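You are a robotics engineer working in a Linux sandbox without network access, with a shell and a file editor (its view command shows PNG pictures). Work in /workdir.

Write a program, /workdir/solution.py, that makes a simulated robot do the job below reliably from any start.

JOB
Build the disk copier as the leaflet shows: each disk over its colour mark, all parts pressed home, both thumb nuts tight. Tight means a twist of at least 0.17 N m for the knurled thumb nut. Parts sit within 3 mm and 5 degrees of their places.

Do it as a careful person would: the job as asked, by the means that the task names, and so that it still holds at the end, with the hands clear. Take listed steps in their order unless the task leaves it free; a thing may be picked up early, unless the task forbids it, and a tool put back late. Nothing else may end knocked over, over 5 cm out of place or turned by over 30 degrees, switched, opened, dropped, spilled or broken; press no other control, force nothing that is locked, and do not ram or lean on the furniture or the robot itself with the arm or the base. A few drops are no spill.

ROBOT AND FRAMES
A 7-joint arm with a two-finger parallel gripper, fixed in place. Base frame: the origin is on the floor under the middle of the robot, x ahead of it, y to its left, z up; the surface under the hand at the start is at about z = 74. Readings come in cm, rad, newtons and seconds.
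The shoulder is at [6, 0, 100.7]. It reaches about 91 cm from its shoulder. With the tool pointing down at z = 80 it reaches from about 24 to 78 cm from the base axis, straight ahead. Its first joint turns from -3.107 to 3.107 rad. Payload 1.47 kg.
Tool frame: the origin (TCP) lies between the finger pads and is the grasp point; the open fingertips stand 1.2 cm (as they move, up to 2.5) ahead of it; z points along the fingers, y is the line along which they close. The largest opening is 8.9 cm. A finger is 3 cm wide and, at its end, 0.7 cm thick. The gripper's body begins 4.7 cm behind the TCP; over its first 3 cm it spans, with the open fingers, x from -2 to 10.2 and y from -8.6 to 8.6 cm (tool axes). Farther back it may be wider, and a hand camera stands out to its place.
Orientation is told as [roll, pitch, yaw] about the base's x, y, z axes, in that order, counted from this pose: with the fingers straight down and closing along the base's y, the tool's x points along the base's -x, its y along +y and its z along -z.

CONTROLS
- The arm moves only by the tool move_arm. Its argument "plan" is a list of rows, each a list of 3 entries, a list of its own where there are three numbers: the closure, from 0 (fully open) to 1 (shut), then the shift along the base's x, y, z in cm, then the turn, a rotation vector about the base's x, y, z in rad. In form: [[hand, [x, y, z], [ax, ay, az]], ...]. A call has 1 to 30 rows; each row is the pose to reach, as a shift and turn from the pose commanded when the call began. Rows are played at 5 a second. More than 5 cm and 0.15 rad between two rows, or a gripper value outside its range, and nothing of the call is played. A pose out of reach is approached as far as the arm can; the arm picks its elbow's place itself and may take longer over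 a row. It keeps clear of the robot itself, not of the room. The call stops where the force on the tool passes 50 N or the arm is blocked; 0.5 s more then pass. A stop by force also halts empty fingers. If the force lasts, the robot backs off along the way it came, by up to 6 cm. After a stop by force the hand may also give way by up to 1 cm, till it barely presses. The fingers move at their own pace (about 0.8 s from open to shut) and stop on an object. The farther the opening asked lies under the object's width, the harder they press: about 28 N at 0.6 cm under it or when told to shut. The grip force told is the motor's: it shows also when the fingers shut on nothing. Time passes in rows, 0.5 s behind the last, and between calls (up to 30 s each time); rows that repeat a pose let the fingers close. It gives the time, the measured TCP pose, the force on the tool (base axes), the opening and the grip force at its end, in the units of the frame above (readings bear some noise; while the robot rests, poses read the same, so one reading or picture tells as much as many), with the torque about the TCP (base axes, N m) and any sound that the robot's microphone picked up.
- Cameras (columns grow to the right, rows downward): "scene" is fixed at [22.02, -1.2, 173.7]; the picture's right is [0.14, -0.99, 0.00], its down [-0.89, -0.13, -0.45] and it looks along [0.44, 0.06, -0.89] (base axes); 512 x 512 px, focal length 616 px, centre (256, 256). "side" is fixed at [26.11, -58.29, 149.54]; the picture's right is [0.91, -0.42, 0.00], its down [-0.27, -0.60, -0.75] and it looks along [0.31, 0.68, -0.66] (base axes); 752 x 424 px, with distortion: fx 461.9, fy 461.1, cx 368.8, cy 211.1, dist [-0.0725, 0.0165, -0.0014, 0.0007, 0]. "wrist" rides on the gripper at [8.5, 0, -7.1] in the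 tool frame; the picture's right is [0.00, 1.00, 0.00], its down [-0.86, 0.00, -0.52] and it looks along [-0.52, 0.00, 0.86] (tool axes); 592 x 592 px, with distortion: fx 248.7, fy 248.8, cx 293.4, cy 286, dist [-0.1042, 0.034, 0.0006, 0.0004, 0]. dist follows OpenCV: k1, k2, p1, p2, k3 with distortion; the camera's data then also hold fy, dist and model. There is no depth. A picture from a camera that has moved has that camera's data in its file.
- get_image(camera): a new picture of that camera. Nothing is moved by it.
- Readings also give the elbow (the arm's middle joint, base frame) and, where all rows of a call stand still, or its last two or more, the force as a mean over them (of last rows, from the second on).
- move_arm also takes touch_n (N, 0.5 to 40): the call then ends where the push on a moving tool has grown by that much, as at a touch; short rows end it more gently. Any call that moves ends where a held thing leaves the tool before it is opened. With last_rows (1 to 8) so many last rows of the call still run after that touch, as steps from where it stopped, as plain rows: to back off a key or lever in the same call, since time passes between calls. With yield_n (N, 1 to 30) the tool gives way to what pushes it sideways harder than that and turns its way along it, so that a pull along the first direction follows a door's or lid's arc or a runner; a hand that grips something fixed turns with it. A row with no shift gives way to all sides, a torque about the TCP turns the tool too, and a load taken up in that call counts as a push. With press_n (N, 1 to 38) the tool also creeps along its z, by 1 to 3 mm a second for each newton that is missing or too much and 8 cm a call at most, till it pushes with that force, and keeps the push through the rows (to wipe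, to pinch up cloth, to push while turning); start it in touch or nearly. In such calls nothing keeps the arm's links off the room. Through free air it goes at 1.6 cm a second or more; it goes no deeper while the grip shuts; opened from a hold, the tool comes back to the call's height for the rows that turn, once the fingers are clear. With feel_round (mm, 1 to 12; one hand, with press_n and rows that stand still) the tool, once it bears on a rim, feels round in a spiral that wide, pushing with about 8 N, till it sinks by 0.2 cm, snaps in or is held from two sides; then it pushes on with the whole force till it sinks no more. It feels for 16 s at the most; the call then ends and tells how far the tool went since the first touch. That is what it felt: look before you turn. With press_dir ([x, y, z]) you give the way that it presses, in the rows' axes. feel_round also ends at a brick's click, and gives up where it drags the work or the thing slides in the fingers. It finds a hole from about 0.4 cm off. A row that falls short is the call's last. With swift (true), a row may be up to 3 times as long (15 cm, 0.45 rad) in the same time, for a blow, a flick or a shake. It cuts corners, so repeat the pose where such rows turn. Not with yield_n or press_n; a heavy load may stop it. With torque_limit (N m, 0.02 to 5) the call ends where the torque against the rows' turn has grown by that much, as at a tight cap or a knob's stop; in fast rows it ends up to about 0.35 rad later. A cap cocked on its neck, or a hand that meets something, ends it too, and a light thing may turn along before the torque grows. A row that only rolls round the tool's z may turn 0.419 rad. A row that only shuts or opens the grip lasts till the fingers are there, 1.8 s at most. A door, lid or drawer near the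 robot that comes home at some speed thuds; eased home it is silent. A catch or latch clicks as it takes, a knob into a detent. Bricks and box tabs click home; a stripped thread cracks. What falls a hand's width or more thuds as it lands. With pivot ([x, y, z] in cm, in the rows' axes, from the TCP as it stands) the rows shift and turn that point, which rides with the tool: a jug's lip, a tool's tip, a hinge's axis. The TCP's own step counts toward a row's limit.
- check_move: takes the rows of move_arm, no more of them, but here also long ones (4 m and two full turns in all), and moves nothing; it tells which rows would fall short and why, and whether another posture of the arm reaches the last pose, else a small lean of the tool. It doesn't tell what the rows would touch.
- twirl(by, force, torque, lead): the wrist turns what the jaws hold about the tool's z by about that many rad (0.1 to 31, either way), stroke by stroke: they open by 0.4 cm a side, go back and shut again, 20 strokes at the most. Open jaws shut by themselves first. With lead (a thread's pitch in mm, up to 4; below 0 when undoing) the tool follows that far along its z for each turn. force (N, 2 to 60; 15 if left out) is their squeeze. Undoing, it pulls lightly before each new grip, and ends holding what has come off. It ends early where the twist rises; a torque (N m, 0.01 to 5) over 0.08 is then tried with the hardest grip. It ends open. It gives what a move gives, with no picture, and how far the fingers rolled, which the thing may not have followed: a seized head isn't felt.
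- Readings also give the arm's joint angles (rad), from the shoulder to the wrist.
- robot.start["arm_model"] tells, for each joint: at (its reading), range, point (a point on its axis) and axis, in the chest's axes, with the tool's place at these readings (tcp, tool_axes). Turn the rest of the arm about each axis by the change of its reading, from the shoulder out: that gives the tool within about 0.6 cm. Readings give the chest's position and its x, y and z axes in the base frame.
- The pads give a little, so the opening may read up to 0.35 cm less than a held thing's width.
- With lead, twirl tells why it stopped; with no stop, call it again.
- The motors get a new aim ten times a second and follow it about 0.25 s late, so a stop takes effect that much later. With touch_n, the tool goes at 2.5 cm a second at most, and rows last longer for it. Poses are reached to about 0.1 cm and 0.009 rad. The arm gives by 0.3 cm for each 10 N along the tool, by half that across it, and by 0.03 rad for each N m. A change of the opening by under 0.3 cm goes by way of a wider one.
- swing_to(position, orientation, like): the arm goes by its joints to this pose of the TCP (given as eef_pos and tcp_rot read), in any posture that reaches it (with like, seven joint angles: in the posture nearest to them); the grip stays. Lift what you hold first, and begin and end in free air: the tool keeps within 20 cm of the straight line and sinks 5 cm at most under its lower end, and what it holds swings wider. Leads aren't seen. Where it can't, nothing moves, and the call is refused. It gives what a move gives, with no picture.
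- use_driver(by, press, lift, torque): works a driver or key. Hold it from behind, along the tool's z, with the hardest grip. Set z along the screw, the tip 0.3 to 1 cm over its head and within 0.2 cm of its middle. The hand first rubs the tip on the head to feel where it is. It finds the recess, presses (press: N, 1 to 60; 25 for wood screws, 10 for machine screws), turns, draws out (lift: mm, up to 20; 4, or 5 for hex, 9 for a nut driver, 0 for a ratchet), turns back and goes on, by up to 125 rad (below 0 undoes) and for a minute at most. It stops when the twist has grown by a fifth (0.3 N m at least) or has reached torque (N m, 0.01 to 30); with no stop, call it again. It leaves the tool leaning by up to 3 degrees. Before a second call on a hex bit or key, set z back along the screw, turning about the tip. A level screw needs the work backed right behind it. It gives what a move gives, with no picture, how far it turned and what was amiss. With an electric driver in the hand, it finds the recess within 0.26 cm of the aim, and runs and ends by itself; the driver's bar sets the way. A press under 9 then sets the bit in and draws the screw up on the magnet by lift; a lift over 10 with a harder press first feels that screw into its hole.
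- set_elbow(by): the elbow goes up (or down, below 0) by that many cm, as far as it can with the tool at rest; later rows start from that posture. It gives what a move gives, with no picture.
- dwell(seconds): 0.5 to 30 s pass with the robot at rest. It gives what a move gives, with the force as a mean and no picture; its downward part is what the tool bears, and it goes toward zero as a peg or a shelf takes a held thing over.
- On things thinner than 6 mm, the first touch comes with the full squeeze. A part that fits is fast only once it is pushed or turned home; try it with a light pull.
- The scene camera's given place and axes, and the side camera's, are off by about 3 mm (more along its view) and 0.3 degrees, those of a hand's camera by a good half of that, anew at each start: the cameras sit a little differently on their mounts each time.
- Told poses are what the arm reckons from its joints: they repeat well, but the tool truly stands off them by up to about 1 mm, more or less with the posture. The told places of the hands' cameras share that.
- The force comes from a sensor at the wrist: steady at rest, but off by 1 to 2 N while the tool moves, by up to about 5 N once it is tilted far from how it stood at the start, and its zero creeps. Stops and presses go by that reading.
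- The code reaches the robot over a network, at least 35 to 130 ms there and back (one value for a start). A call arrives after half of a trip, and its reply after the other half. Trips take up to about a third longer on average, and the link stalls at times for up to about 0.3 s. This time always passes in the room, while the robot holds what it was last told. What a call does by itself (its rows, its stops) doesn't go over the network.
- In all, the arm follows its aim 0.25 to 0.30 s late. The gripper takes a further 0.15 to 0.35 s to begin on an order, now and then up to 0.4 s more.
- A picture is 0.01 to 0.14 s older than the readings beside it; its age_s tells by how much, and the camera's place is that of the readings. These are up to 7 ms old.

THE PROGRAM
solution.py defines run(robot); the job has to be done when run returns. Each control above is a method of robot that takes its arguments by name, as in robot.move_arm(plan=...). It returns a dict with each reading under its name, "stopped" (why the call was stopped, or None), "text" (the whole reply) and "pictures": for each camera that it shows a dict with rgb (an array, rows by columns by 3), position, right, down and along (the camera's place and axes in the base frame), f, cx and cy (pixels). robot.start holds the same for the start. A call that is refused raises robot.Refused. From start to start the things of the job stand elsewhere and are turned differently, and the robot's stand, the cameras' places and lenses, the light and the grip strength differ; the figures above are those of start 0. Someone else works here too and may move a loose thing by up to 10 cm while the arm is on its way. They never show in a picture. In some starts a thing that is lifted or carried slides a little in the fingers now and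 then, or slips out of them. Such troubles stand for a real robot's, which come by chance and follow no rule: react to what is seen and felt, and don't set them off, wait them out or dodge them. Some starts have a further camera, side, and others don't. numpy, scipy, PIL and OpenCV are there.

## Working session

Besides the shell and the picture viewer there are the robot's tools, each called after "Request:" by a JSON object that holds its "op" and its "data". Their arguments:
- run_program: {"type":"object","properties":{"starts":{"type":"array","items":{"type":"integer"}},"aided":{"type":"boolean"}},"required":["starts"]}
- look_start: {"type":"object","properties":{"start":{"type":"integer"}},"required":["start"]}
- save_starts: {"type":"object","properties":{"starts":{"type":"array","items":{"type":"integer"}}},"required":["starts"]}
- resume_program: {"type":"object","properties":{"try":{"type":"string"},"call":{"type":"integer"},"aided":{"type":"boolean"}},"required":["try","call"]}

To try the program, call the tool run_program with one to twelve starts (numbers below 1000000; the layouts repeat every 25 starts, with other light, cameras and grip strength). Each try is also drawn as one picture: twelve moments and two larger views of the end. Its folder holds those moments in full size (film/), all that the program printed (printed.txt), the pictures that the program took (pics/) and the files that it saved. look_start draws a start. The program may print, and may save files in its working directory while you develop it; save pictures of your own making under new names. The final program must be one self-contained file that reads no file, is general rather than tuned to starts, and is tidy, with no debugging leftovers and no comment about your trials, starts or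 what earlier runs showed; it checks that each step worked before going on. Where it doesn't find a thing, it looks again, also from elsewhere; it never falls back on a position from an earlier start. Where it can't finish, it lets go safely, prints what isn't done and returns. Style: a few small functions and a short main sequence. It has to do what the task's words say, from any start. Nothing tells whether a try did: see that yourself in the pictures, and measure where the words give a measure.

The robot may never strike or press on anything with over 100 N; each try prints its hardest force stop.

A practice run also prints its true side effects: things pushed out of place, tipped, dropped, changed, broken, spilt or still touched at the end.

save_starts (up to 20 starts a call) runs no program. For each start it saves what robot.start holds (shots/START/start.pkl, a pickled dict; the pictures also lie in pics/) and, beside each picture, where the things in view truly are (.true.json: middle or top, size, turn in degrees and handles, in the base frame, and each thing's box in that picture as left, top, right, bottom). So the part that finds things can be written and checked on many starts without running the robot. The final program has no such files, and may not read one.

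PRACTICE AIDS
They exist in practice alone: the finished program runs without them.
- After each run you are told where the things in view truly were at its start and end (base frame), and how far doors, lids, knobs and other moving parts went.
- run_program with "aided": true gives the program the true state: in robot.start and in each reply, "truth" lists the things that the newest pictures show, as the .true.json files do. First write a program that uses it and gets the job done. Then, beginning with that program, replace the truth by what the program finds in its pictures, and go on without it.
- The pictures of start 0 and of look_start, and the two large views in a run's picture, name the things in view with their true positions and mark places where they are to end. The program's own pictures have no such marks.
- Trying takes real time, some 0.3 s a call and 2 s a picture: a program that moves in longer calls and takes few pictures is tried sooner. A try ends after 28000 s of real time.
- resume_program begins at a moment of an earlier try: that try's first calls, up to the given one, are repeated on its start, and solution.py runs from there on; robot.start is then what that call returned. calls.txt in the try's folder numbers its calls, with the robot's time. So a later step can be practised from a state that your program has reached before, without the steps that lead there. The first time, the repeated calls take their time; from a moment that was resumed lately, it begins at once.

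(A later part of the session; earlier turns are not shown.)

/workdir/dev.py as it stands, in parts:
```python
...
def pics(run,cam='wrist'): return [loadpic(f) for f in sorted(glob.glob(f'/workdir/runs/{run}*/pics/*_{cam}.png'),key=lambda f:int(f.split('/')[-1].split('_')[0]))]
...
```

```bash
cd /workdir; cat src/50_plan.py; cat t46.py; cat sv.py; ls runs/034_start915 | head; ls runs/034_start921/pics | head -40
```

```text
# ---------------------------------------------------------------- planning

REACH_IN, LET_GO = 0.8, 0.5      # how much wider than a part the fingers open to take it and to leave it


class Bench:
    """What is known of the things on the table; holders tells what each part stands in, slots where it came from."""

    def __init__(self):
        self.poses, self.holders, self.slots, self.seats = {}, {}, {}, dict(SEATS)

    def solids(self, *without):
        things = [SHAPES[name].solid.at(pose) for name, pose in self.poses.items() if name not in without]
        return union([box(150, 150, (TABLE - 5, TABLE)), *things])

    def middle(self):
        """The frame on the table halfway from the rack to the tray."""
        rack, tray = self.poses["rack"], self.poses["tray"]
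        return flat(*(rack + tray)[:2, 3] / 2, TABLE, heading((tray - rack)[:3, 3]))

    def seat(self, name):
        return self.poses["base"] @ flat(*self.seats[name][:4])

    def home(self, name):
        holder, slot = self.slots[name]
        return self.poses[holder] @ slot, holder

    def fitted(self, name):
        return self.holders.get(name) == "base"

    def astray(self, name):
        """Whether a part lies about, with no slot or out of it."""
        return name in LOOSE or self.holders[name] is None

    def put(self, name, pose, holder=None):
        self.poses[name], self.holders[name] = pose, holder

    def forget(self, *names):
        for name in names:
            self.poses.pop(name, None)
            self.holders.pop(name, None)

    def swap(self, a, b):
        for table in (self.poses, self.holders, self.slots):
            table[a], table[b] = table[b], table[a]

    def neighbours(self, name, reach):
        """The loose parts within reach of a part, nearest first."""
        solid = SHAPES[name].solid.at(self.poses[name])
        gaps = {other: distances(SHAPES[other].solid.at(self.poses[other]).corners(), solid).min()
                for other in LOOSE if other != name and not self.fitted(other)}
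        return sorted((other for other in gaps if gaps[other] < reach), key=gaps.get)

    def correct(self, name, pose):
        """Moves a thing together with all that stands in it."""
        change = pose @ inverse(self.poses[name])
        for other in self.poses:
            if name in (other, self.holders.get(other)):
                self.poses[other] = change @ self.poses[other]


def pinches(solid, axis, weight):
    """Ways to pinch a solid along an axis: its width, the tool's poses, and how poor a hold each one is."""
    low, high = solid.corners().min(0), solid.corners().max(0)
    half, closing = (high - low) / 2, np.eye(3)[axis]
    pad = np.array([(u, 0, -v) for u in np.arange(-1.35, 1.5, 0.3) for v in np.arange(0.1, 4.0, 0.2)])
    tips = []
    for angle in np.arange(48) * PI / 24:
        along = turn(angle * closing)[:3, :3] @ (X if axis == 2 else Z)
        side = np.cross(closing, along)
        deep, wide = abs(along) @ half, abs(side) @ half
        depths = [d for d in (0.6, 0.8, 1.0, 1.25, 1.5, 1.8, 2.2, 2.6, 3.1, 3.7, 4.4, 5.2) if d < 2 * deep + 0.7]
        offsets = [s * k for s in (0.25, 0.5, 0.8, 1.1, 1.5, 2, 2.6, 3.4) if s < wide + 0.9 for k in (-1, 1)]
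        pose = frame((low + high) / 2 - deep * along, [side, closing, along])
        tips += [pose @ shift(offset, 0, depth) for offset in [0] + offsets for depth in depths]
    tips = np.array(tips)
    touching = (distances(pad @ tips[:, :3, :3].swapaxes(1, 2) + tips[:, None, :3, 3], solid) == 0).any(-1)
    tips, touching = tips[touching.sum(1) > 3], touching[touching.sum(1) > 3]
    shares = touching / touching.sum(1, keepdims=True)
    middles = shares @ pad
    spread = np.sqrt(shares @ (pad ** 2).sum(1) - (middles ** 2).sum(1))
    lever = np.linalg.norm((np.einsum("nij,nj->ni", tips[:, :3, :3], middles) + tips[:, :3, 3] - weight)[:, :2], axis=1)
    depth = (touching * -pad[:, 2]).max(1) + 0.1
    length = depth + (touching * (pad[:, 2] + 9)).max(1) - 8.9
    edge_on = half[axis] < 0.5
    hold = (0.8 + 0.7 * lever) / spread + 1 / depth + 1 / length + 0.4 * middles[:, 0] ** 2 + 1.5 * edge_on
    tools = tips @ shift(0, 0, -fingertip(2 * half[axis]))
    return 2 * half[axis], np.concatenate([tools @ flip for flip in HALF_TURNS]), np.tile(hold, 2)


def lean_cost(tools):
    lean = np.arccos(np.clip(-tools[..., 2, 2], -1, 1))
    level = np.arcsin(np.clip(abs(tools[..., 2, 1]), 0, 1))
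    return np.where((lean < 1.2) & (level < 0.9), lean + 2 * lean ** 2 + 3 * level, np.inf)


def tightness(linkage, tools, hand, rise, obstacles):
    """How cramped the arm is at each of the tool's poses and above them; inf where it cannot be there."""
    joints, margin = linkage.solve(tools)
    margin = np.minimum(margin, linkage.solve(shift(0, 0, rise) @ tools)[1])
    costs, able = np.full(len(tools), np.inf), margin > 0.04
    room = np.minimum(gap(tools[able, None] @ hand.poses, hand.halves, obstacles),
                      gap(linkage.link_poses(joints[able]), linkage.links.halves, obstacles) - 0.5)
    eyes, tips = (tools[able] @ LENS)[:, :3, 3], (tools[able] @ shift(3 * Z))[:, :3, 3]
    hidden = ray_hits(eyes + 2 * Z, tips - eyes, obstacles, -0.4) < 0.8
    cramp = 5 * np.maximum(0.3 - margin[able], 0) + 8 * np.maximum(0.55 - room, 0) ** 2 + hidden
    costs[able] = np.where(room > 0.08, cramp, np.inf)
    for height in (4, 8, 12):
        able = np.flatnonzero(costs < np.inf)
        costs[able[gap(shift(0, 0, height) @ tools[able, None] @ hand.poses, hand.halves, obstacles, 0.1) < 0.08]] = np.inf
    return costs


def skimming_grasps(plate, thin, axis):
    """The grasps along an axis of a plate that lies on either face, with a corner of each fingertip just clear of the floor."""
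    half, closing, tools, hold = plate.halves[0], np.eye(3)[axis], [], []
    for face, lean, share in itertools.product((1, -1), np.arange(-8, 9) * PI / 24, np.linspace(-0.8, 0.8, 15)):
        up = face * np.eye(3)[thin]
        along, offset = apply(turn(lean * closing), -up), share * half * np.cross(closing, up)
        side, corner = np.cross(closing, along), plate.poses[0, :3, 3] + offset + (0.13 - half[thin]) * up
        tip = frame(corner + 1.5 * np.sign(side @ up) * side, [side, closing, along])
        tools += [tip @ shift(0, 0, -fingertip(2 * half[axis])) @ flip for flip in HALF_TURNS]
        hold += 2 * [4 + 1.5 * np.linalg.norm(offset)]
    return 2 * half[axis], np.array(tools), np.array(hold)


def grasps_of(name, pose):
    shape = SHAPES[name]
    grasps, body = [pinches(solid, axis, middle_of(shape)) for solid, axis in shape.grips], shape.grips[0][0]
    if name in WALLS:
        return grasps + [skimming_grasps(body, 1, 2)]
    if name in PLATES and abs(pose[2, 0]) > 0.8:
        return grasps + [skimming_grasps(body, 0, 1)]
    if name in NUTS:
        return [(width, np.concatenate([k @ tools for k in shape.alike]), np.tile(hold, len(shape.alike)))
                for width, tools, hold in grasps]
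    return grasps


def turning_grasps():
    """The grasps in which a nut lies on the tool's axis."""
    tools = np.array([flat(0, 0, 0.2 + fingertip(2.4), k * PI / 12) @ DOWN for k in range(24)])
    return [(2.4, tools, np.zeros(24))]


Plan = namedtuple("Plan", "cost tool width goal")      # tool: its pose in the part's frame; goal: a number


def plan_carry(linkage, bench, name, grasps, goals, drawbacks, rise):
    """The best grasp with which a part can be taken from where it is to one of the goals."""
    shape, now, obstacles = SHAPES[name], bench.poses[name], bench.solids(name)
    best = Plan(np.inf, None, 0, None)
    for width, tools, hold in grasps:
        taking, leaving = hand_solid(width, width + REACH_IN), hand_solid(width, width + LET_GO)
        snug = hand_solid(width + 0.1)
        hold = hold + lean_cost(now @ tools)
        tools, hold = tools[hold < best.cost], hold[hold < best.cost]
        pairs = hold[:, None] + lean_cost(goals @ tools[:, None]) + drawbacks
        order, pick = np.argsort(pairs, axis=None), np.full(len(tools), np.nan)
        for first in range(0, len(order), 150):
            batch = order[first:first + 150]
            if pairs.flat[batch[0]] >= best.cost:
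                break
            grasp, goal = np.divmod(batch, len(goals))
            new = np.unique(grasp[np.isnan(pick[grasp])])
            if len(new):
                fits = gap(tools[new, None] @ snug.poses, snug.halves, shape.solid) > 0
                pick[new] = np.where(fits, tightness(linkage, now @ tools[new], taking, 4, obstacles), np.inf)
            costs = pairs.flat[batch] + pick[grasp]
            hopeful = costs < best.cost
            if hopeful.any():
                costs[hopeful] += tightness(linkage, goals[goal[hopeful]] @ tools[grasp[hopeful]], leaving, rise, obstacles)
                k = costs.argmin()
                if costs[k] < best.cost:
                    best = Plan(costs[k], tools[grasp[k]], width, goal[k])
    return best


def free_spots(bench, name, shoulder):
    """A few points with much room round them, on the tray and on the table between it and the rack."""
    spots = np.r_[apply(bench.middle(), list(itertools.product(range(-16, 17, 2), range(-16, 5, 2), [0]))),
                  apply(bench.poses["tray"], list(itertools.product((-3, 0, 3), range(-9, 1, 3), [SLAB])))]
    things = bench.solids(name)
    higher = things.corners()[:, 2].reshape(-1, 8).max(1) > spots[:, 2:] + 0.2
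    room = np.where(higher, distances(spots + 0.5 * Z, things), np.inf).min(1)
    merit = np.minimum(room, 10) - 0.1 * abs(np.linalg.norm((spots - shoulder)[:, :2], axis=1) - 52)
    chosen = []
    for k in np.argsort(-merit):
        if not chosen or merit[k] > 2.5 and np.linalg.norm(spots[k] - chosen, axis=1).min() > 7:
            chosen.append(spots[k])
    return chosen[:6]


def steady(shape, attitude):
    """Whether a shape stays as it is laid down in an attitude."""
    corners = apply(attitude, shape.solid.corners() - middle_of(shape))
    feet = corners[corners[:, 2] < corners[:, 2].min() + 0.1, :2]
    return min(feet.max(0).min(), -feet.min(0).max()) > 0.35


def propped(bench, shape):
    """Poses in which a plate stands on the table and leans on a side of the tray or the rack, as steeply as it will stay."""
    half, middle = shape.grips[0][0].halves[0, 0], middle_of(shape)[2]
    lean = np.arccos(min(SLAB / (1.1 * middle), 0.98))
    foot = shift(-(half + 0.05) / np.cos(lean) - np.tan(lean) * (SLAB - half * np.sin(lean)), 0, half * np.sin(lean))
    sides = [turn(angle * Z) @ shift(-7.34, y, 0) for angle in (0, PI) for y in (-9, -4.5, 0, 4.5, 9)]
    sides += [turn(angle * Z) @ shift(-13.45, y, 0) for angle in (PI / 2, -PI / 2) for y in (-3, 3)]
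    sides = [bench.poses["tray"] @ side for side in sides] + [bench.poses["rack"] @ side for side in sides if side[0, 3] > -5]
    return np.array(sides) @ foot @ turn(lean * Y)      # none beyond the rack, where other things lie


def resting_places(bench, name, shoulder):
    """Groups of poses in which a part may be left, with their holder: its slot, then ever farther from upright."""
    shape = SHAPES[name]
    if name in bench.slots and name not in (*CARDS, "dust filter"):      # their slots are too narrow to find again
        pose, holder = bench.home(name)
        yield pose @ np.array(shape.alike), holder
    for half in HALF_TURNS if name in PLATES else ():
        yield propped(bench, shape) @ half, None
    spots, spins = free_spots(bench, name, shoulder), shape.alike[:3 if name in NUTS else 1]
    for attitudes in (ATTITUDES[3:5], ATTITUDES[1:3]) if name in WALLS else (ATTITUDES[:1], ATTITUDES[1:5], ATTITUDES[5:]):
        ways = [turn(k * PI / 4 * Z) @ attitude @ spin
                for attitude in attitudes if steady(shape, attitude) for spin in spins for k in range(8)]
        if ways:
            yield np.array([resting(shape, spot, way) for spot in spots for way in ways]), None


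def righting_costs(linkage, bench, name, poses):
    """How cramped the arm would be on taking a part from each of the poses so as to stand it up; inf where it has no room."""
    shape, obstacles = SHAPES[name], bench.solids(name)
    costs = np.where(gap(shift(0.3 * Z) @ poses[:, None] @ shape.solid.poses, shape.solid.halves, obstacles) > 0.1, 0, np.inf)
    if poses[0, 2, 2] > 0.9:
        return costs
    tops, middles = (poses @ np.r_[point, 1] for point in (top_of(shape), middle_of(shape)))
    tools = [flat(*top[:2], max(top[2], middle[2]), heading(pose[:3, 2] + 0.01 * pose[:3, 0])) @ turn(0.9 * Y)
             @ shift(4.7 * Z) @ DOWN @ flip for pose, top, middle in zip(poses, tops, middles) for flip in HALF_TURNS]
    return costs + tightness(linkage, np.array(tools), hand_solid(3, 4), 4, obstacles).reshape(-1, 2).min(1)


def raised(linkage, pose, level):
    """The pose lifted to a level, and drawn in as far as it takes to reach it there."""
    inward = (linkage.points[0] - pose[:3, 3]) * (1, 1, 0)
    steps = np.arange(0, np.clip(np.linalg.norm(inward) - 40, 1, 30), 2)
    poses = np.array([shift(k * unit(inward) + max(level - pose[2, 3], 0) * Z) @ pose for k in steps])
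    return poses[np.argmax(linkage.solve(poses)[1] > 0.02)]


def plan_way(linkage, start, wrist, end, carried, obstacles):
    """Poses that lead the tool, with the solid that it carries, clear of the obstacles to the end; wrist: the last joint now."""
    best, lowest = None, min(start[2, 3], end[2, 3])
    for level in lowest + np.arange(0, 45, 4):
        a, b = raised(linkage, start, level), raised(linkage, end, level)
        ends, margins = linkage.solve(np.array([a, b]))
        if margins.min() < -0.9:
            continue
        ends[0, 6] = wrist + wrap(ends[0, 6] - wrist)
        for count in range(1, 150):
            joints = np.linspace(*ends, count + 1)
            swing = linkage.tools(joints)
            if (np.linalg.norm(np.diff(swing[:, :3, 3], axis=0), axis=1).max() < 4.5
                    and np.linalg.norm(rotation_between(swing[:-1], swing[1:]), axis=1).max() < 0.14):
                break
        up, down = line(start, a), line(b, end)
        sides = np.concatenate([up, down])
        room = min(gap(swing[:, None] @ carried.poses, carried.halves, obstacles, 3).min(),
                   gap(linkage.link_poses(joints), linkage.links.halves, obstacles, 3).min(),
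                   3 + 20 * gap(sides[:, None] @ carried.poses, carried.halves, obstacles).min())
        if best is None or room > best[0]:
            best = room, np.concatenate([up, swing[1:-1], [b], down])
        if room > 2.9:
            break
    if best is None or best[0] < 0.5:
        raise Trouble("there is no clear way for the arm")
    return best[1]


"""offline: can fallen parts be taken to seat or home?"""
from dx import *
import pickle,sys,time,warnings; warnings.simplefilter('ignore')
class O(Job):
    def __init__(s,d,f):
        s.bench=pickle.load(open(f,'rb'))[0]; s.linkage=Linkage(pickle.load(open(f'shots/{int(d[-3:])%25}/start.pkl','rb'))); s.shoulder=s.linkage.points[0]; s.missed=[]
        s.arm=type('A',(),{'look':lambda s:None})()
    def pick(s,n,p): s.n=n; print('      ',n,round(p.cost,1),show(p.tool@DOWN),end=' -> ')
    def set_down(s,pose,h=None): s.bench.put(s.n,pose,h); print(show(pose),h)
    def sight(s,*a): pass
    def tell_ends(s,*a): pass
def state(r,n):
    d=f'runs/{r}'; k=[l.split()[-1] for l in open(d+'/log.txt') if l.startswith('STEP '+n)][0]; return O(d,f'{d}/state_{k}.pkl')
def drop(o,n,rng,atts):
    b=o.bench; home=b.poses[n][:3,3]; obs=b.solids(n)
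    for _ in range(3000):
        xy=home[:2]+rng.normal(size=2)*9; A=turn(rng.uniform(-PI,PI)*Z)@ATTITUDES[rng.choice(atts)]
        z=TABLE+30-ray_hits(np.r_[xy,TABLE+30][None],-Z,obs)[0]
        if z>TABLE+2: continue
        p=resting(SHAPES[n],np.r_[xy,z],A); s=SHAPES[n].solid.at(shift(0.05*Z)@p)
        if gap(s.poses[None],s.halves,obs)[0]>0: return p
if __name__=='__main__':
  rng=np.random.default_rng(1)
  for n,atts in (('yellow disk',[3,4]),('inner memory',[3,4]),('dust filter',[3,4]),('boot stick',[3,4]),('front wall',[1,2]),('fan',[3,4])):
    for r in sys.argv[1:]:
      for t in range(3):
        o=state(r,n); p=drop(o,n,rng,atts); o.bench.put(n,p); t0=time.time()
        a=o.plan_fitting(n)[0]
        h=np.inf
        if n in o.bench.slots:
            hp=o.bench.home(n)[0]; goals=np.array([hp@k for k in SHAPES[n].alike]); h=o.plan(n,grasps_of(n),goals,np.zeros(len(goals)),3).cost
        print(n,r,show(p),'seat',round(a.cost,1),'home',round(h,1),round(time.time()-t0),flush=True)
"""survey data set"""
from tw import *
from tr import truth
import dev
STARTS=[102,131,158,111,138,165,116,142,103,130,162,123]
def wview(p,opening=8.88):
    v=View(p); tool=v.told@inverse(LENS); h=hand_solid(opening)
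    return View(p,Boxes(h.poses[:-2],h.halves[:-2]).at(tool))
def views(s,run='018'): return [wview(p) for p in dev.pics(f'{run}_start{s}')[1:]]
import pickle,glob
class Off(Scout):
    def __init__(s,run):
        s.d=glob.glob(f'/workdir/runs/{run}')[0]; s.looks=pickle.load(open(s.d+'/looks.pkl','rb')); s.held=None
        n,spot,ks,poses,fx,s.mount,s.white,r=s.looks[0]
        s.all=[wview(p,1.0 if k>45 else 8.88).correct(s.mount) for k,p in enumerate(dev.pics(run))]; s.views=s.all[1:min(ks)]
        s.bench=Bench(); s.at(0)
        s.T=truth(int(s.d.split('start')[1])%25)
    def at(s,i):
        n,spot,ks,poses,fx,_,_,r=s.looks[i]; s.bench.poses=dict(poses); return n,spot,[s.all[k] for k in ks],r
calls.txt
film
film.png
pics
printed.txt
solution.py
000_scene.json
000_scene.png
000_side.json
000_side.png
000_wrist.json
000_wrist.png
011_wrist.json
011_wrist.png
013_wrist.json
013_wrist.png
016_wrist.json
016_wrist.png
019_wrist.json
019_wrist.png
023_wrist.json
023_wrist.png
025_wrist.json
025_wrist.png
029_wrist.json
029_wrist.png
038_wrist.json
038_wrist.png
041_wrist.json
041_wrist.png
043_wrist.json
043_wrist.png
047_wrist.json
047_wrist.png
054_wrist.json
054_wrist.png
057_wrist.json
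057_wrist.png
064_wrist.json
064_wrist.png
068_wrist.json
068_wrist.png
070_wrist.json
070_wrist.png
073_wrist.json
073_wrist.png
```

```bash
cd /workdir; cat > t95.py <<'E'
import dev,cv2,numpy as np,sys
run=sys.argv[1]; P=dev.pics(run); ks=[int(k) for k in sys.argv[2:]]
ims=[cv2.putText(cv2.resize(np.ascontiguousarray(P[k]['rgb']),(444,444),interpolation=cv2.INTER_AREA),str(k),(5,25),0,0.8,(255,255,0),2) for k in ks]
while len(ims)%4: ims.append(0*ims[0])
cv2.imwrite('o.png',np.vstack([np.hstack(ims[i:i+4]) for i in range(0,len(ims),4)])[...,::-1])
E
python t95.py 034_start915 100 101 102 103 114 115 116 117 136 137 138 139; cp o.png o1.png; python t95.py 034_start921 1 2 3 4 5 6 7 10 11 12 15 16; grep -n -i -E "slip|left the|leaves|thud" runs/034_start915/calls.txt | cut -c1-200 | head; grep -n "" runs/034_start915/calls.txt | tail -3 | cut -c1-200
```

```text
945:945 2310.1 s move_arm
946:946 2311.9 s move_arm
947:947 2313.5 s move_arm
```

View /workdir/o1.png

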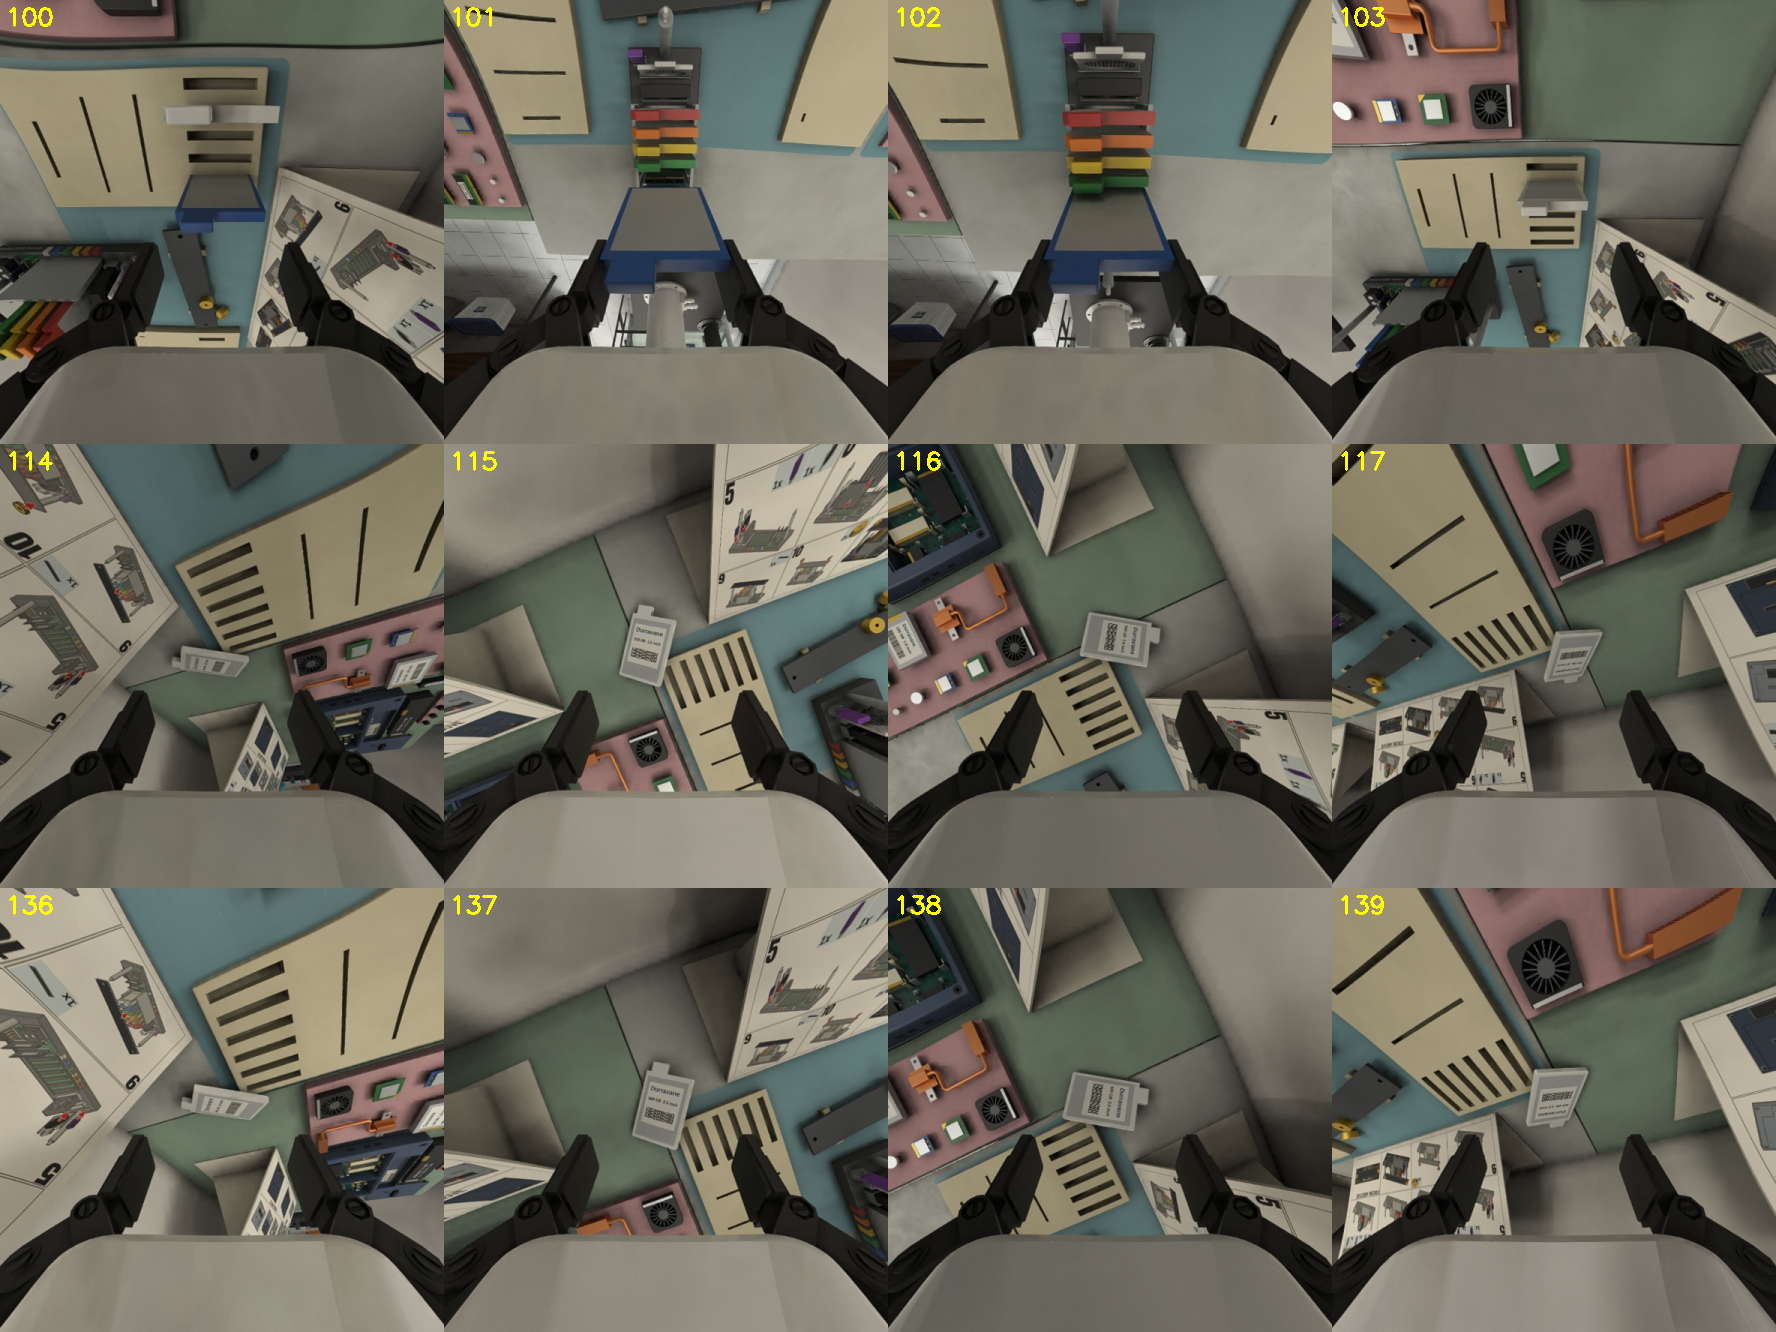

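View /workdir/o.png

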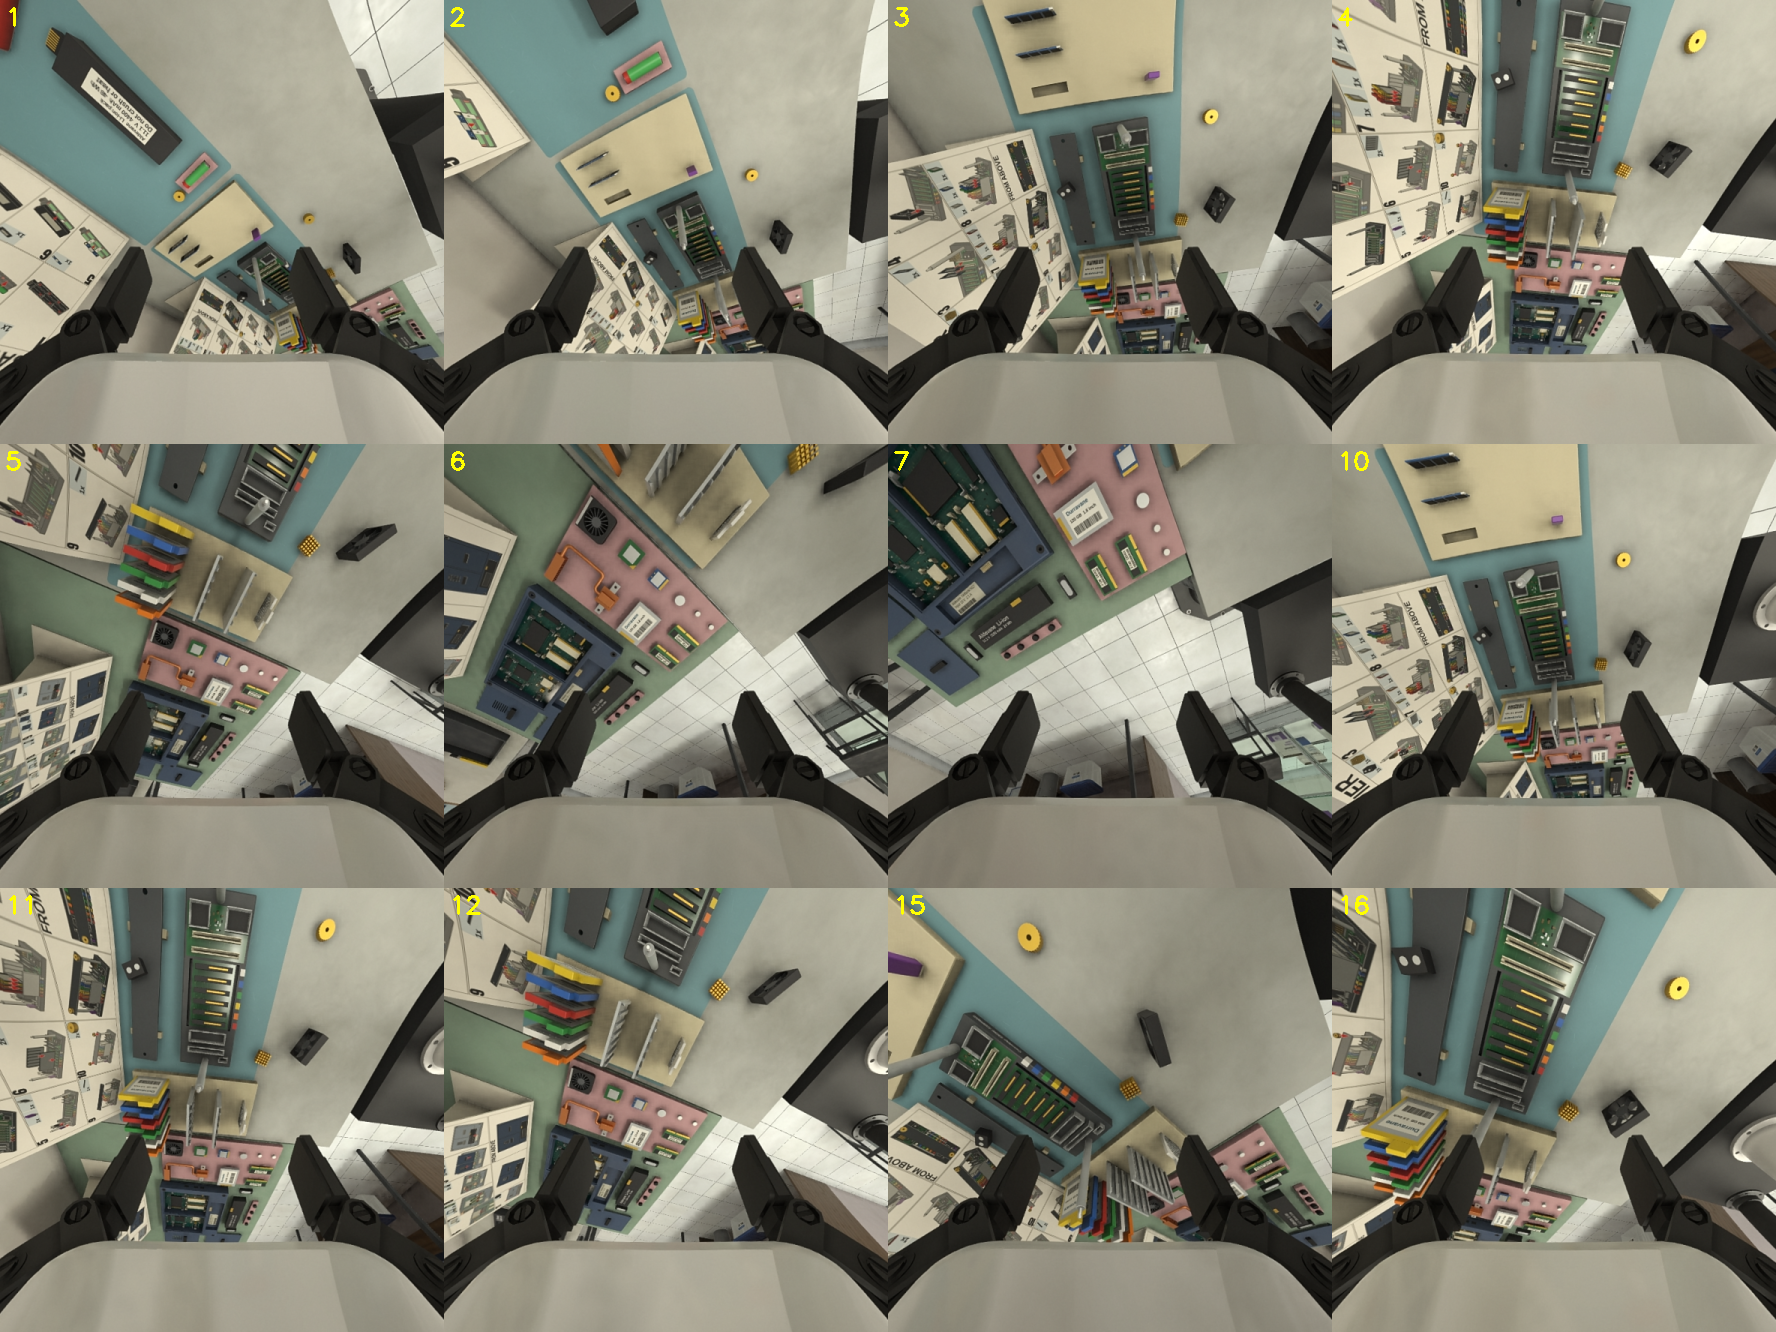

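```bash
cd /workdir; cat src/35_find.py; grep -n -A14 "^COLOURS\|^def colour_layers\|^def white_of\|^def colour_at" src/30_vision.py src/20_parts.py | cut -c1-200 | head -120; grep -n -i "base" src/20_parts.py
```

```text
# ---------------------------------------------------------------- finding things

# Redness and yellowness, their spread, and the range of the logarithm of lightness, with its softness.
COLOURS = {
    "beige": (0.04, 0.15, 0.04, -1.1, 0.5, 0.1), "paper": (0.012, 0.045, 0.02, -0.25, 0.6, 0.08),
    "dark": (-0.05, -0.04, 0.14, -9, -0.6, 0.08), "black": (-0.02, -0.03, 0.1, -9, -0.85, 0.17),
    "gold": (0.2, 0.72, 0.24, -1.3, 0.6, 0.1), "purple": (0.27, -0.33, 0.16, -1.4, 0.4, 0.1),
    "pink": (0.24, 0.06, 0.08, -0.9, 0.4, 0.1), "grey": (-0.022, -0.042, 0.015, -0.45, 0.5, 0.08),
    "red": (0.95, 0.48, 0.25, -1.6, 0.3, 0.1), "orange": (0.62, 0.72, 0.2, -1.4, 0.4, 0.1),
    "yellow": (0.13, 0.9, 0.22, -1.2, 0.6, 0.1), "green": (-0.6, 0.25, 0.22, -1.6, 0.3, 0.1),
    "blue": (-0.24, -0.64, 0.21, -1.8, 0.3, 0.1), "white": (0.0, 0.02, 0.05, -0.3, 0.9, 0.1),
    "pale": (-0.01, 0.01, 0.042, -1.0, 0.9, 0.1), "bright": (0.0, 0.02, 0.05, 0.15, 0.9, 0.04),
}


def white_of(views):
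    """The colour of the gripper's grey body, at the lightness of the room's lighter surfaces."""
    body = np.mean([np.median(view.rgb[-60:, 200:400], axis=(0, 1)) for view in views], axis=0)
    return body / body.mean() * np.percentile([view.rgb[:450:4, ::4].mean(-1) for view in views], 75)


def filled(layer):
    """A layer in which all that a frame of high values encloses is high as well."""
    frames = cv2.morphologyEx(np.uint8(layer > 0.5), cv2.MORPH_CLOSE, np.ones((5, 5), np.uint8))
    for contour in cv2.findContours(frames, cv2.RETR_EXTERNAL, cv2.CHAIN_APPROX_SIMPLE)[0]:
        cv2.fillConvexPoly(layer, cv2.convexHull(contour), 1)
    return layer


def likeness(rgb, colour):
    """How much white-balanced pixels look of a colour, or framed by it, from 0 to 1."""
    if colour.endswith(" frame"):
        return filled(likeness(rgb, colour.split()[0]))
    redness, yellowness, spread, darkest, lightest, soft = COLOURS[colour]
    r, g, b = np.moveaxis(rgb, -1, 0)
    level = (r + g + b) / 3 + 0.045
    off = ((r - g) / level - redness) ** 2 + (((r + g) / 2 - b) / level - yellowness) ** 2
    light = np.log(level - 0.035)
    return np.exp(-(off / spread ** 2) ** 2 / 8) / (1 + np.exp((darkest - light) / soft) + np.exp((light - lightest) / soft))


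def colour_layers(view, colour, white, covers):
    """For each pixel, its likeness to the colour and a weight: both are 0 where the hand or the covers are."""
    free = np.pad(np.ones(np.subtract(view.rgb.shape[:2], 2), np.float32), 1)
    solid = union([view.hand, *covers])
    ends = solid.corners().reshape(-1, 8, 3)[:, BOX_EDGES]
    points = np.linspace(ends[:, :, 0], ends[:, :, 1], 9, axis=1).reshape(len(ends), -1, 3)
    for pixels, ahead in zip(view.project(points), (points - view.eye) @ view.pose[:3, 2] > 1):
        if ahead.any():
            cv2.fillConvexPoly(free, cv2.convexHull(pixels[ahead].astype(np.int32)), 0)
    balanced = cv2.GaussianBlur(np.float32(view.rgb), None, 0.8) / np.float32(white)
    return np.dstack([free * likeness(balanced, colour), free]).astype(np.float32)


def colour_at(points, sights):
    """How much points look of a colour, on average over the sights: views with their colour layers."""
    sums = sum(sample(layers, view.project(points)) for view, layers in sights)
    return sums[..., 0] / (sums[..., 1] + 0.7)


def probes(shape):
    """A shape's largest boxes, a width of border that suits it, and points just within them and at that width outside."""
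    volumes = shape.solid.halves.prod(1)
    largest, random = np.argsort(-volumes)[:4], np.random.default_rng(0)
    body = Boxes(shape.solid.poses[largest], shape.solid.halves[largest])
    which = np.repeat(random.choice(len(largest), 24, p=volumes[largest] / volumes[largest].sum()), 4)
    surface = (random.uniform(-1, 1, (24, 1, 3)) * [(1, 1, 1), (1, -1, -1), (-1, 1, -1), (-1, -1, 1)]).reshape(-1, 3)
    surface /= abs(surface).max(1, keepdims=True)
    border = np.clip(0.1 * body.halves.max() + 0.3, 0.45, 1.2)
    inner, outer = (np.einsum("kij,kj->ki", body.poses[which, :3, :3], surface * np.maximum(body.halves[which] + grow, 0))
                    + body.poses[which, :3, 3] for grow in (-0.35 * border, border))
    return body, border, inner[:48], outer


def contrast(shape, poses, sights):
    """For each pose, how much more of its colour shows within a shape's outline than round it, and how well its marks show."""
    body, border, inner, outer = probes(shape)
    points = np.r_[inner, outer, shape.marks] @ poses[:, :3, :3].swapaxes(1, 2) + poses[:, None, :3, 3]
    within, around, on_marks, by_marks = np.zeros((4, len(poses), 2))
    for view, layers in sights:
        eyes = np.einsum("nij,ni->nj", poses[:, :3, :3], view.eye - poses[:, :3, 3])[:, None]
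        inside, outside, marks = np.split(sample(layers, view.project(points)), np.cumsum([len(inner), len(outer)]), axis=1)
        marks = marks * (unit(eyes - shape.marks)[..., 2:] > 0.25)
        within += inside.sum(1)
        around += (outside * (ray_hits(eyes, outer - eyes, body, -0.35 * border) == np.inf)[..., None]).sum(1)
        on_marks += marks[:, :8].sum(1)
        by_marks += marks[:, 8:].sum(1)
    marked = (by_marks[:, 0] - on_marks[:, 0] - 0.15 * by_marks[:, 1]) / (by_marks[:, 1] + 8)
    return within[:, 0] / (within[:, 1] + 25) - (around[:, 0] + 3) / (around[:, 1] + 10) + np.minimum(marked, 0.45)


def moved(poses, centres, amounts):
    """Poses after shifts and turns about centres."""
    turns = Rotation.from_rotvec(amounts[:, 3:]).as_matrix()
    result = poses.copy()
    result[:, :3] = turns @ poses[:, :3]
    result[:, :3, 3] += centres + amounts[:, :3] - np.einsum("nij,nj->ni", turns, centres)
    return result


def climb(shape, poses, sights, doubt, others):
    """Lets the best of many poses climb, by steps within the doubt, to where the shape stands out most."""
    middle = np.r_[middle_of(shape), 1]
    core = Boxes(shape.solid.poses[:1], np.maximum(shape.solid.halves[:1] - 0.4, 0))

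    def merit(poses):
        sunk = np.minimum(gap(poses[:, None] @ core.poses, core.halves, others, 0.0), 0)
        return contrast(shape, poses, sights) + 0.5 * sunk

    merits = merit(poses)
    for count, size in zip(len(poses) / 25 * 0.8 ** np.arange(12), 0.82 ** np.arange(12)):
        keep = np.argsort(-merits)[:int(count) + 2]
        parents = np.repeat(poses[keep], 8, axis=0)
        young = moved(parents, (parents @ middle)[:, :3], size * RANDOM.normal(size=(len(parents), len(doubt))) @ doubt)
        family = np.concatenate([poses[keep, None], young.reshape(-1, 8, 4, 4)], axis=1)
        merits = np.c_[merits[keep], merit(young).reshape(-1, 8)]
        poses, merits = family[np.arange(len(keep)), merits.argmax(1)], merits.max(1)
    return poses[merits.argmax()], merits.max()


def search(shape, sights, points, others, rest=None, yaws=(-PI, PI), count=1500):
    """Where near the points a shape stands out most, and how much: in any attitude, or shifted and turned from a rest."""
    chances = colour_at(points, sights).ravel().astype(float) ** 3 + 1e-9
    spots = RANDOM.choice(points.reshape(-1, 3), count, p=chances / chances.sum())
    poses, step = np.tile(np.eye(4) if rest is None else rest, (count, 1, 1)), 0.25 + 0.15 * shape.solid.halves.max()
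    if rest is None:
        poses[::2, :3, :3] = Rotation.random(count // 2, RANDOM).as_matrix()
    middles = (poses @ shape.solid.poses[0])[:, :3, 3]
    poses = moved(poses, middles, np.c_[(spots - middles) * (1, 1, rest is None), np.outer(RANDOM.uniform(*yaws, count), Z)])
    return climb(shape, poses, sights, loose(step, 0.25, step, 0.2) if rest is None else loose(step, 0.15, 0, 0), others)


def lattice(centre, reach, heights, step):
    """Points on a grid round the origin of a frame, at some heights; reach: one number, or one for x and one for y."""
    xs, ys = (np.arange(-r, r + step / 2, step) for r in np.broadcast_to(reach, 2))
    return apply(centre, np.stack(np.meshgrid(xs, ys, heights), -1).reshape(len(ys), -1, 3))


def top_of(shape):
    """The middle of a shape's top."""
    corners = shape.solid.corners()
    return corners[corners[:, 2] > corners[:, 2].max() - 0.01].mean(0)


def resting(shape, spot, attitude):
    """The pose of a shape that lies on a spot in some attitude."""
    pose = attitude @ shift(-middle_of(shape))
    return shift(spot - span(shape.solid.at(pose))[0] * Z) @ pose


def best_way_round(shape, pose, views, others, axes):
    """Of a pose and its half turns about some of the shape's axes, the one whose edges suit the views best."""
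    poses = [pose @ twist(middle_of(shape), np.r_[0, 0, 0, PI * axis]) for axis in (0 * X, *axes)]
    return max((fit(shape, start, views, others, loose(0.3, 0.05)) for start in poses), key=lambda match: match.share).pose


def locate(shape, spot, sights, others, floors):
    """How well a shape near a spot suits colours and edges, and its pose: flat on one of the floors, or leaning."""
    middle, views, leaning, roughs = middle_of(shape), [view for view, _ in sights], loose(0.2, 0.13, 0.2, 0.13), []
    for reach in shape.solid.halves.max() * np.array([1, 1, 0.5, 0.3, 0.3, 0.1, 0.1]):
        roughs.append(search(shape, sights, lattice(shift(spot), reach, np.linspace(-0.3, 0.3, 3) * reach, reach / 4), others))
        roughs.sort(key=lambda rough: -rough[1])
        spot = apply(roughs[0][0], middle)
    rests = [resting(shape, spot * (1, 1, 0) + floor * Z, attitude) for floor in floors for attitude in ATTITUDES]
    starts = [(*search(shape, sights, spot[None, None], others, rest, count=150), loose(0.15, 0.08), 0.08)
              for rest in rests if abs(apply(rest, middle)[2] - spot[2]) < 1.2]
    poses = [pose for pose, _ in roughs[:3]]
    for vector in Rotation.create_group("O").as_rotvec():
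        pose = poses[0] @ twist(middle, np.r_[0, 0, 0, vector])
        if not any(nearly(pose, other @ alike, 99, 0.1) for other in poses for alike in shape.alike):
            poses.append(pose)
    starts += [(pose, merit, leaning, 0) for pose, merit in zip(poses, contrast(shape, np.array(poses), sights))]

    def fitted(pose, doubt, bonus):
        match = fit(shape, pose, views, others, doubt)
        return contrast(shape, match.pose[None], sights)[0] + match.share + bonus + 0.05 * pose[2, 2], match.pose

    best = max(merit for _, merit, _, _ in starts)
    found = [fitted(pose, doubt, bonus) for pose, merit, doubt, bonus in starts if merit > best - 0.25]
    for _ in range(2):
        pose = max(found, key=lambda entry: entry[0])[1]
        found += [fitted(pose @ twist(shape.solid.poses[0, :3, 3], np.r_[0, 0, 0, PI * axis]), sliding(shape, pose, 0.2, 0.1), 0)
                  for axis in (0 * X, X, Y, Z)]
    return max(found, key=lambda entry: entry[0])

20:# Where each part ends on the base, in the leaflet's order; mouth is the height at which it enters, and glides
48:def base_shape():
144:    "base": base_shape(),
162:MARKS = np.array([[(x + k, -4.68, BOARD) for k in (-0.2, 0, 0.2)] for x in DISK_X])      # the base's colour marks
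```

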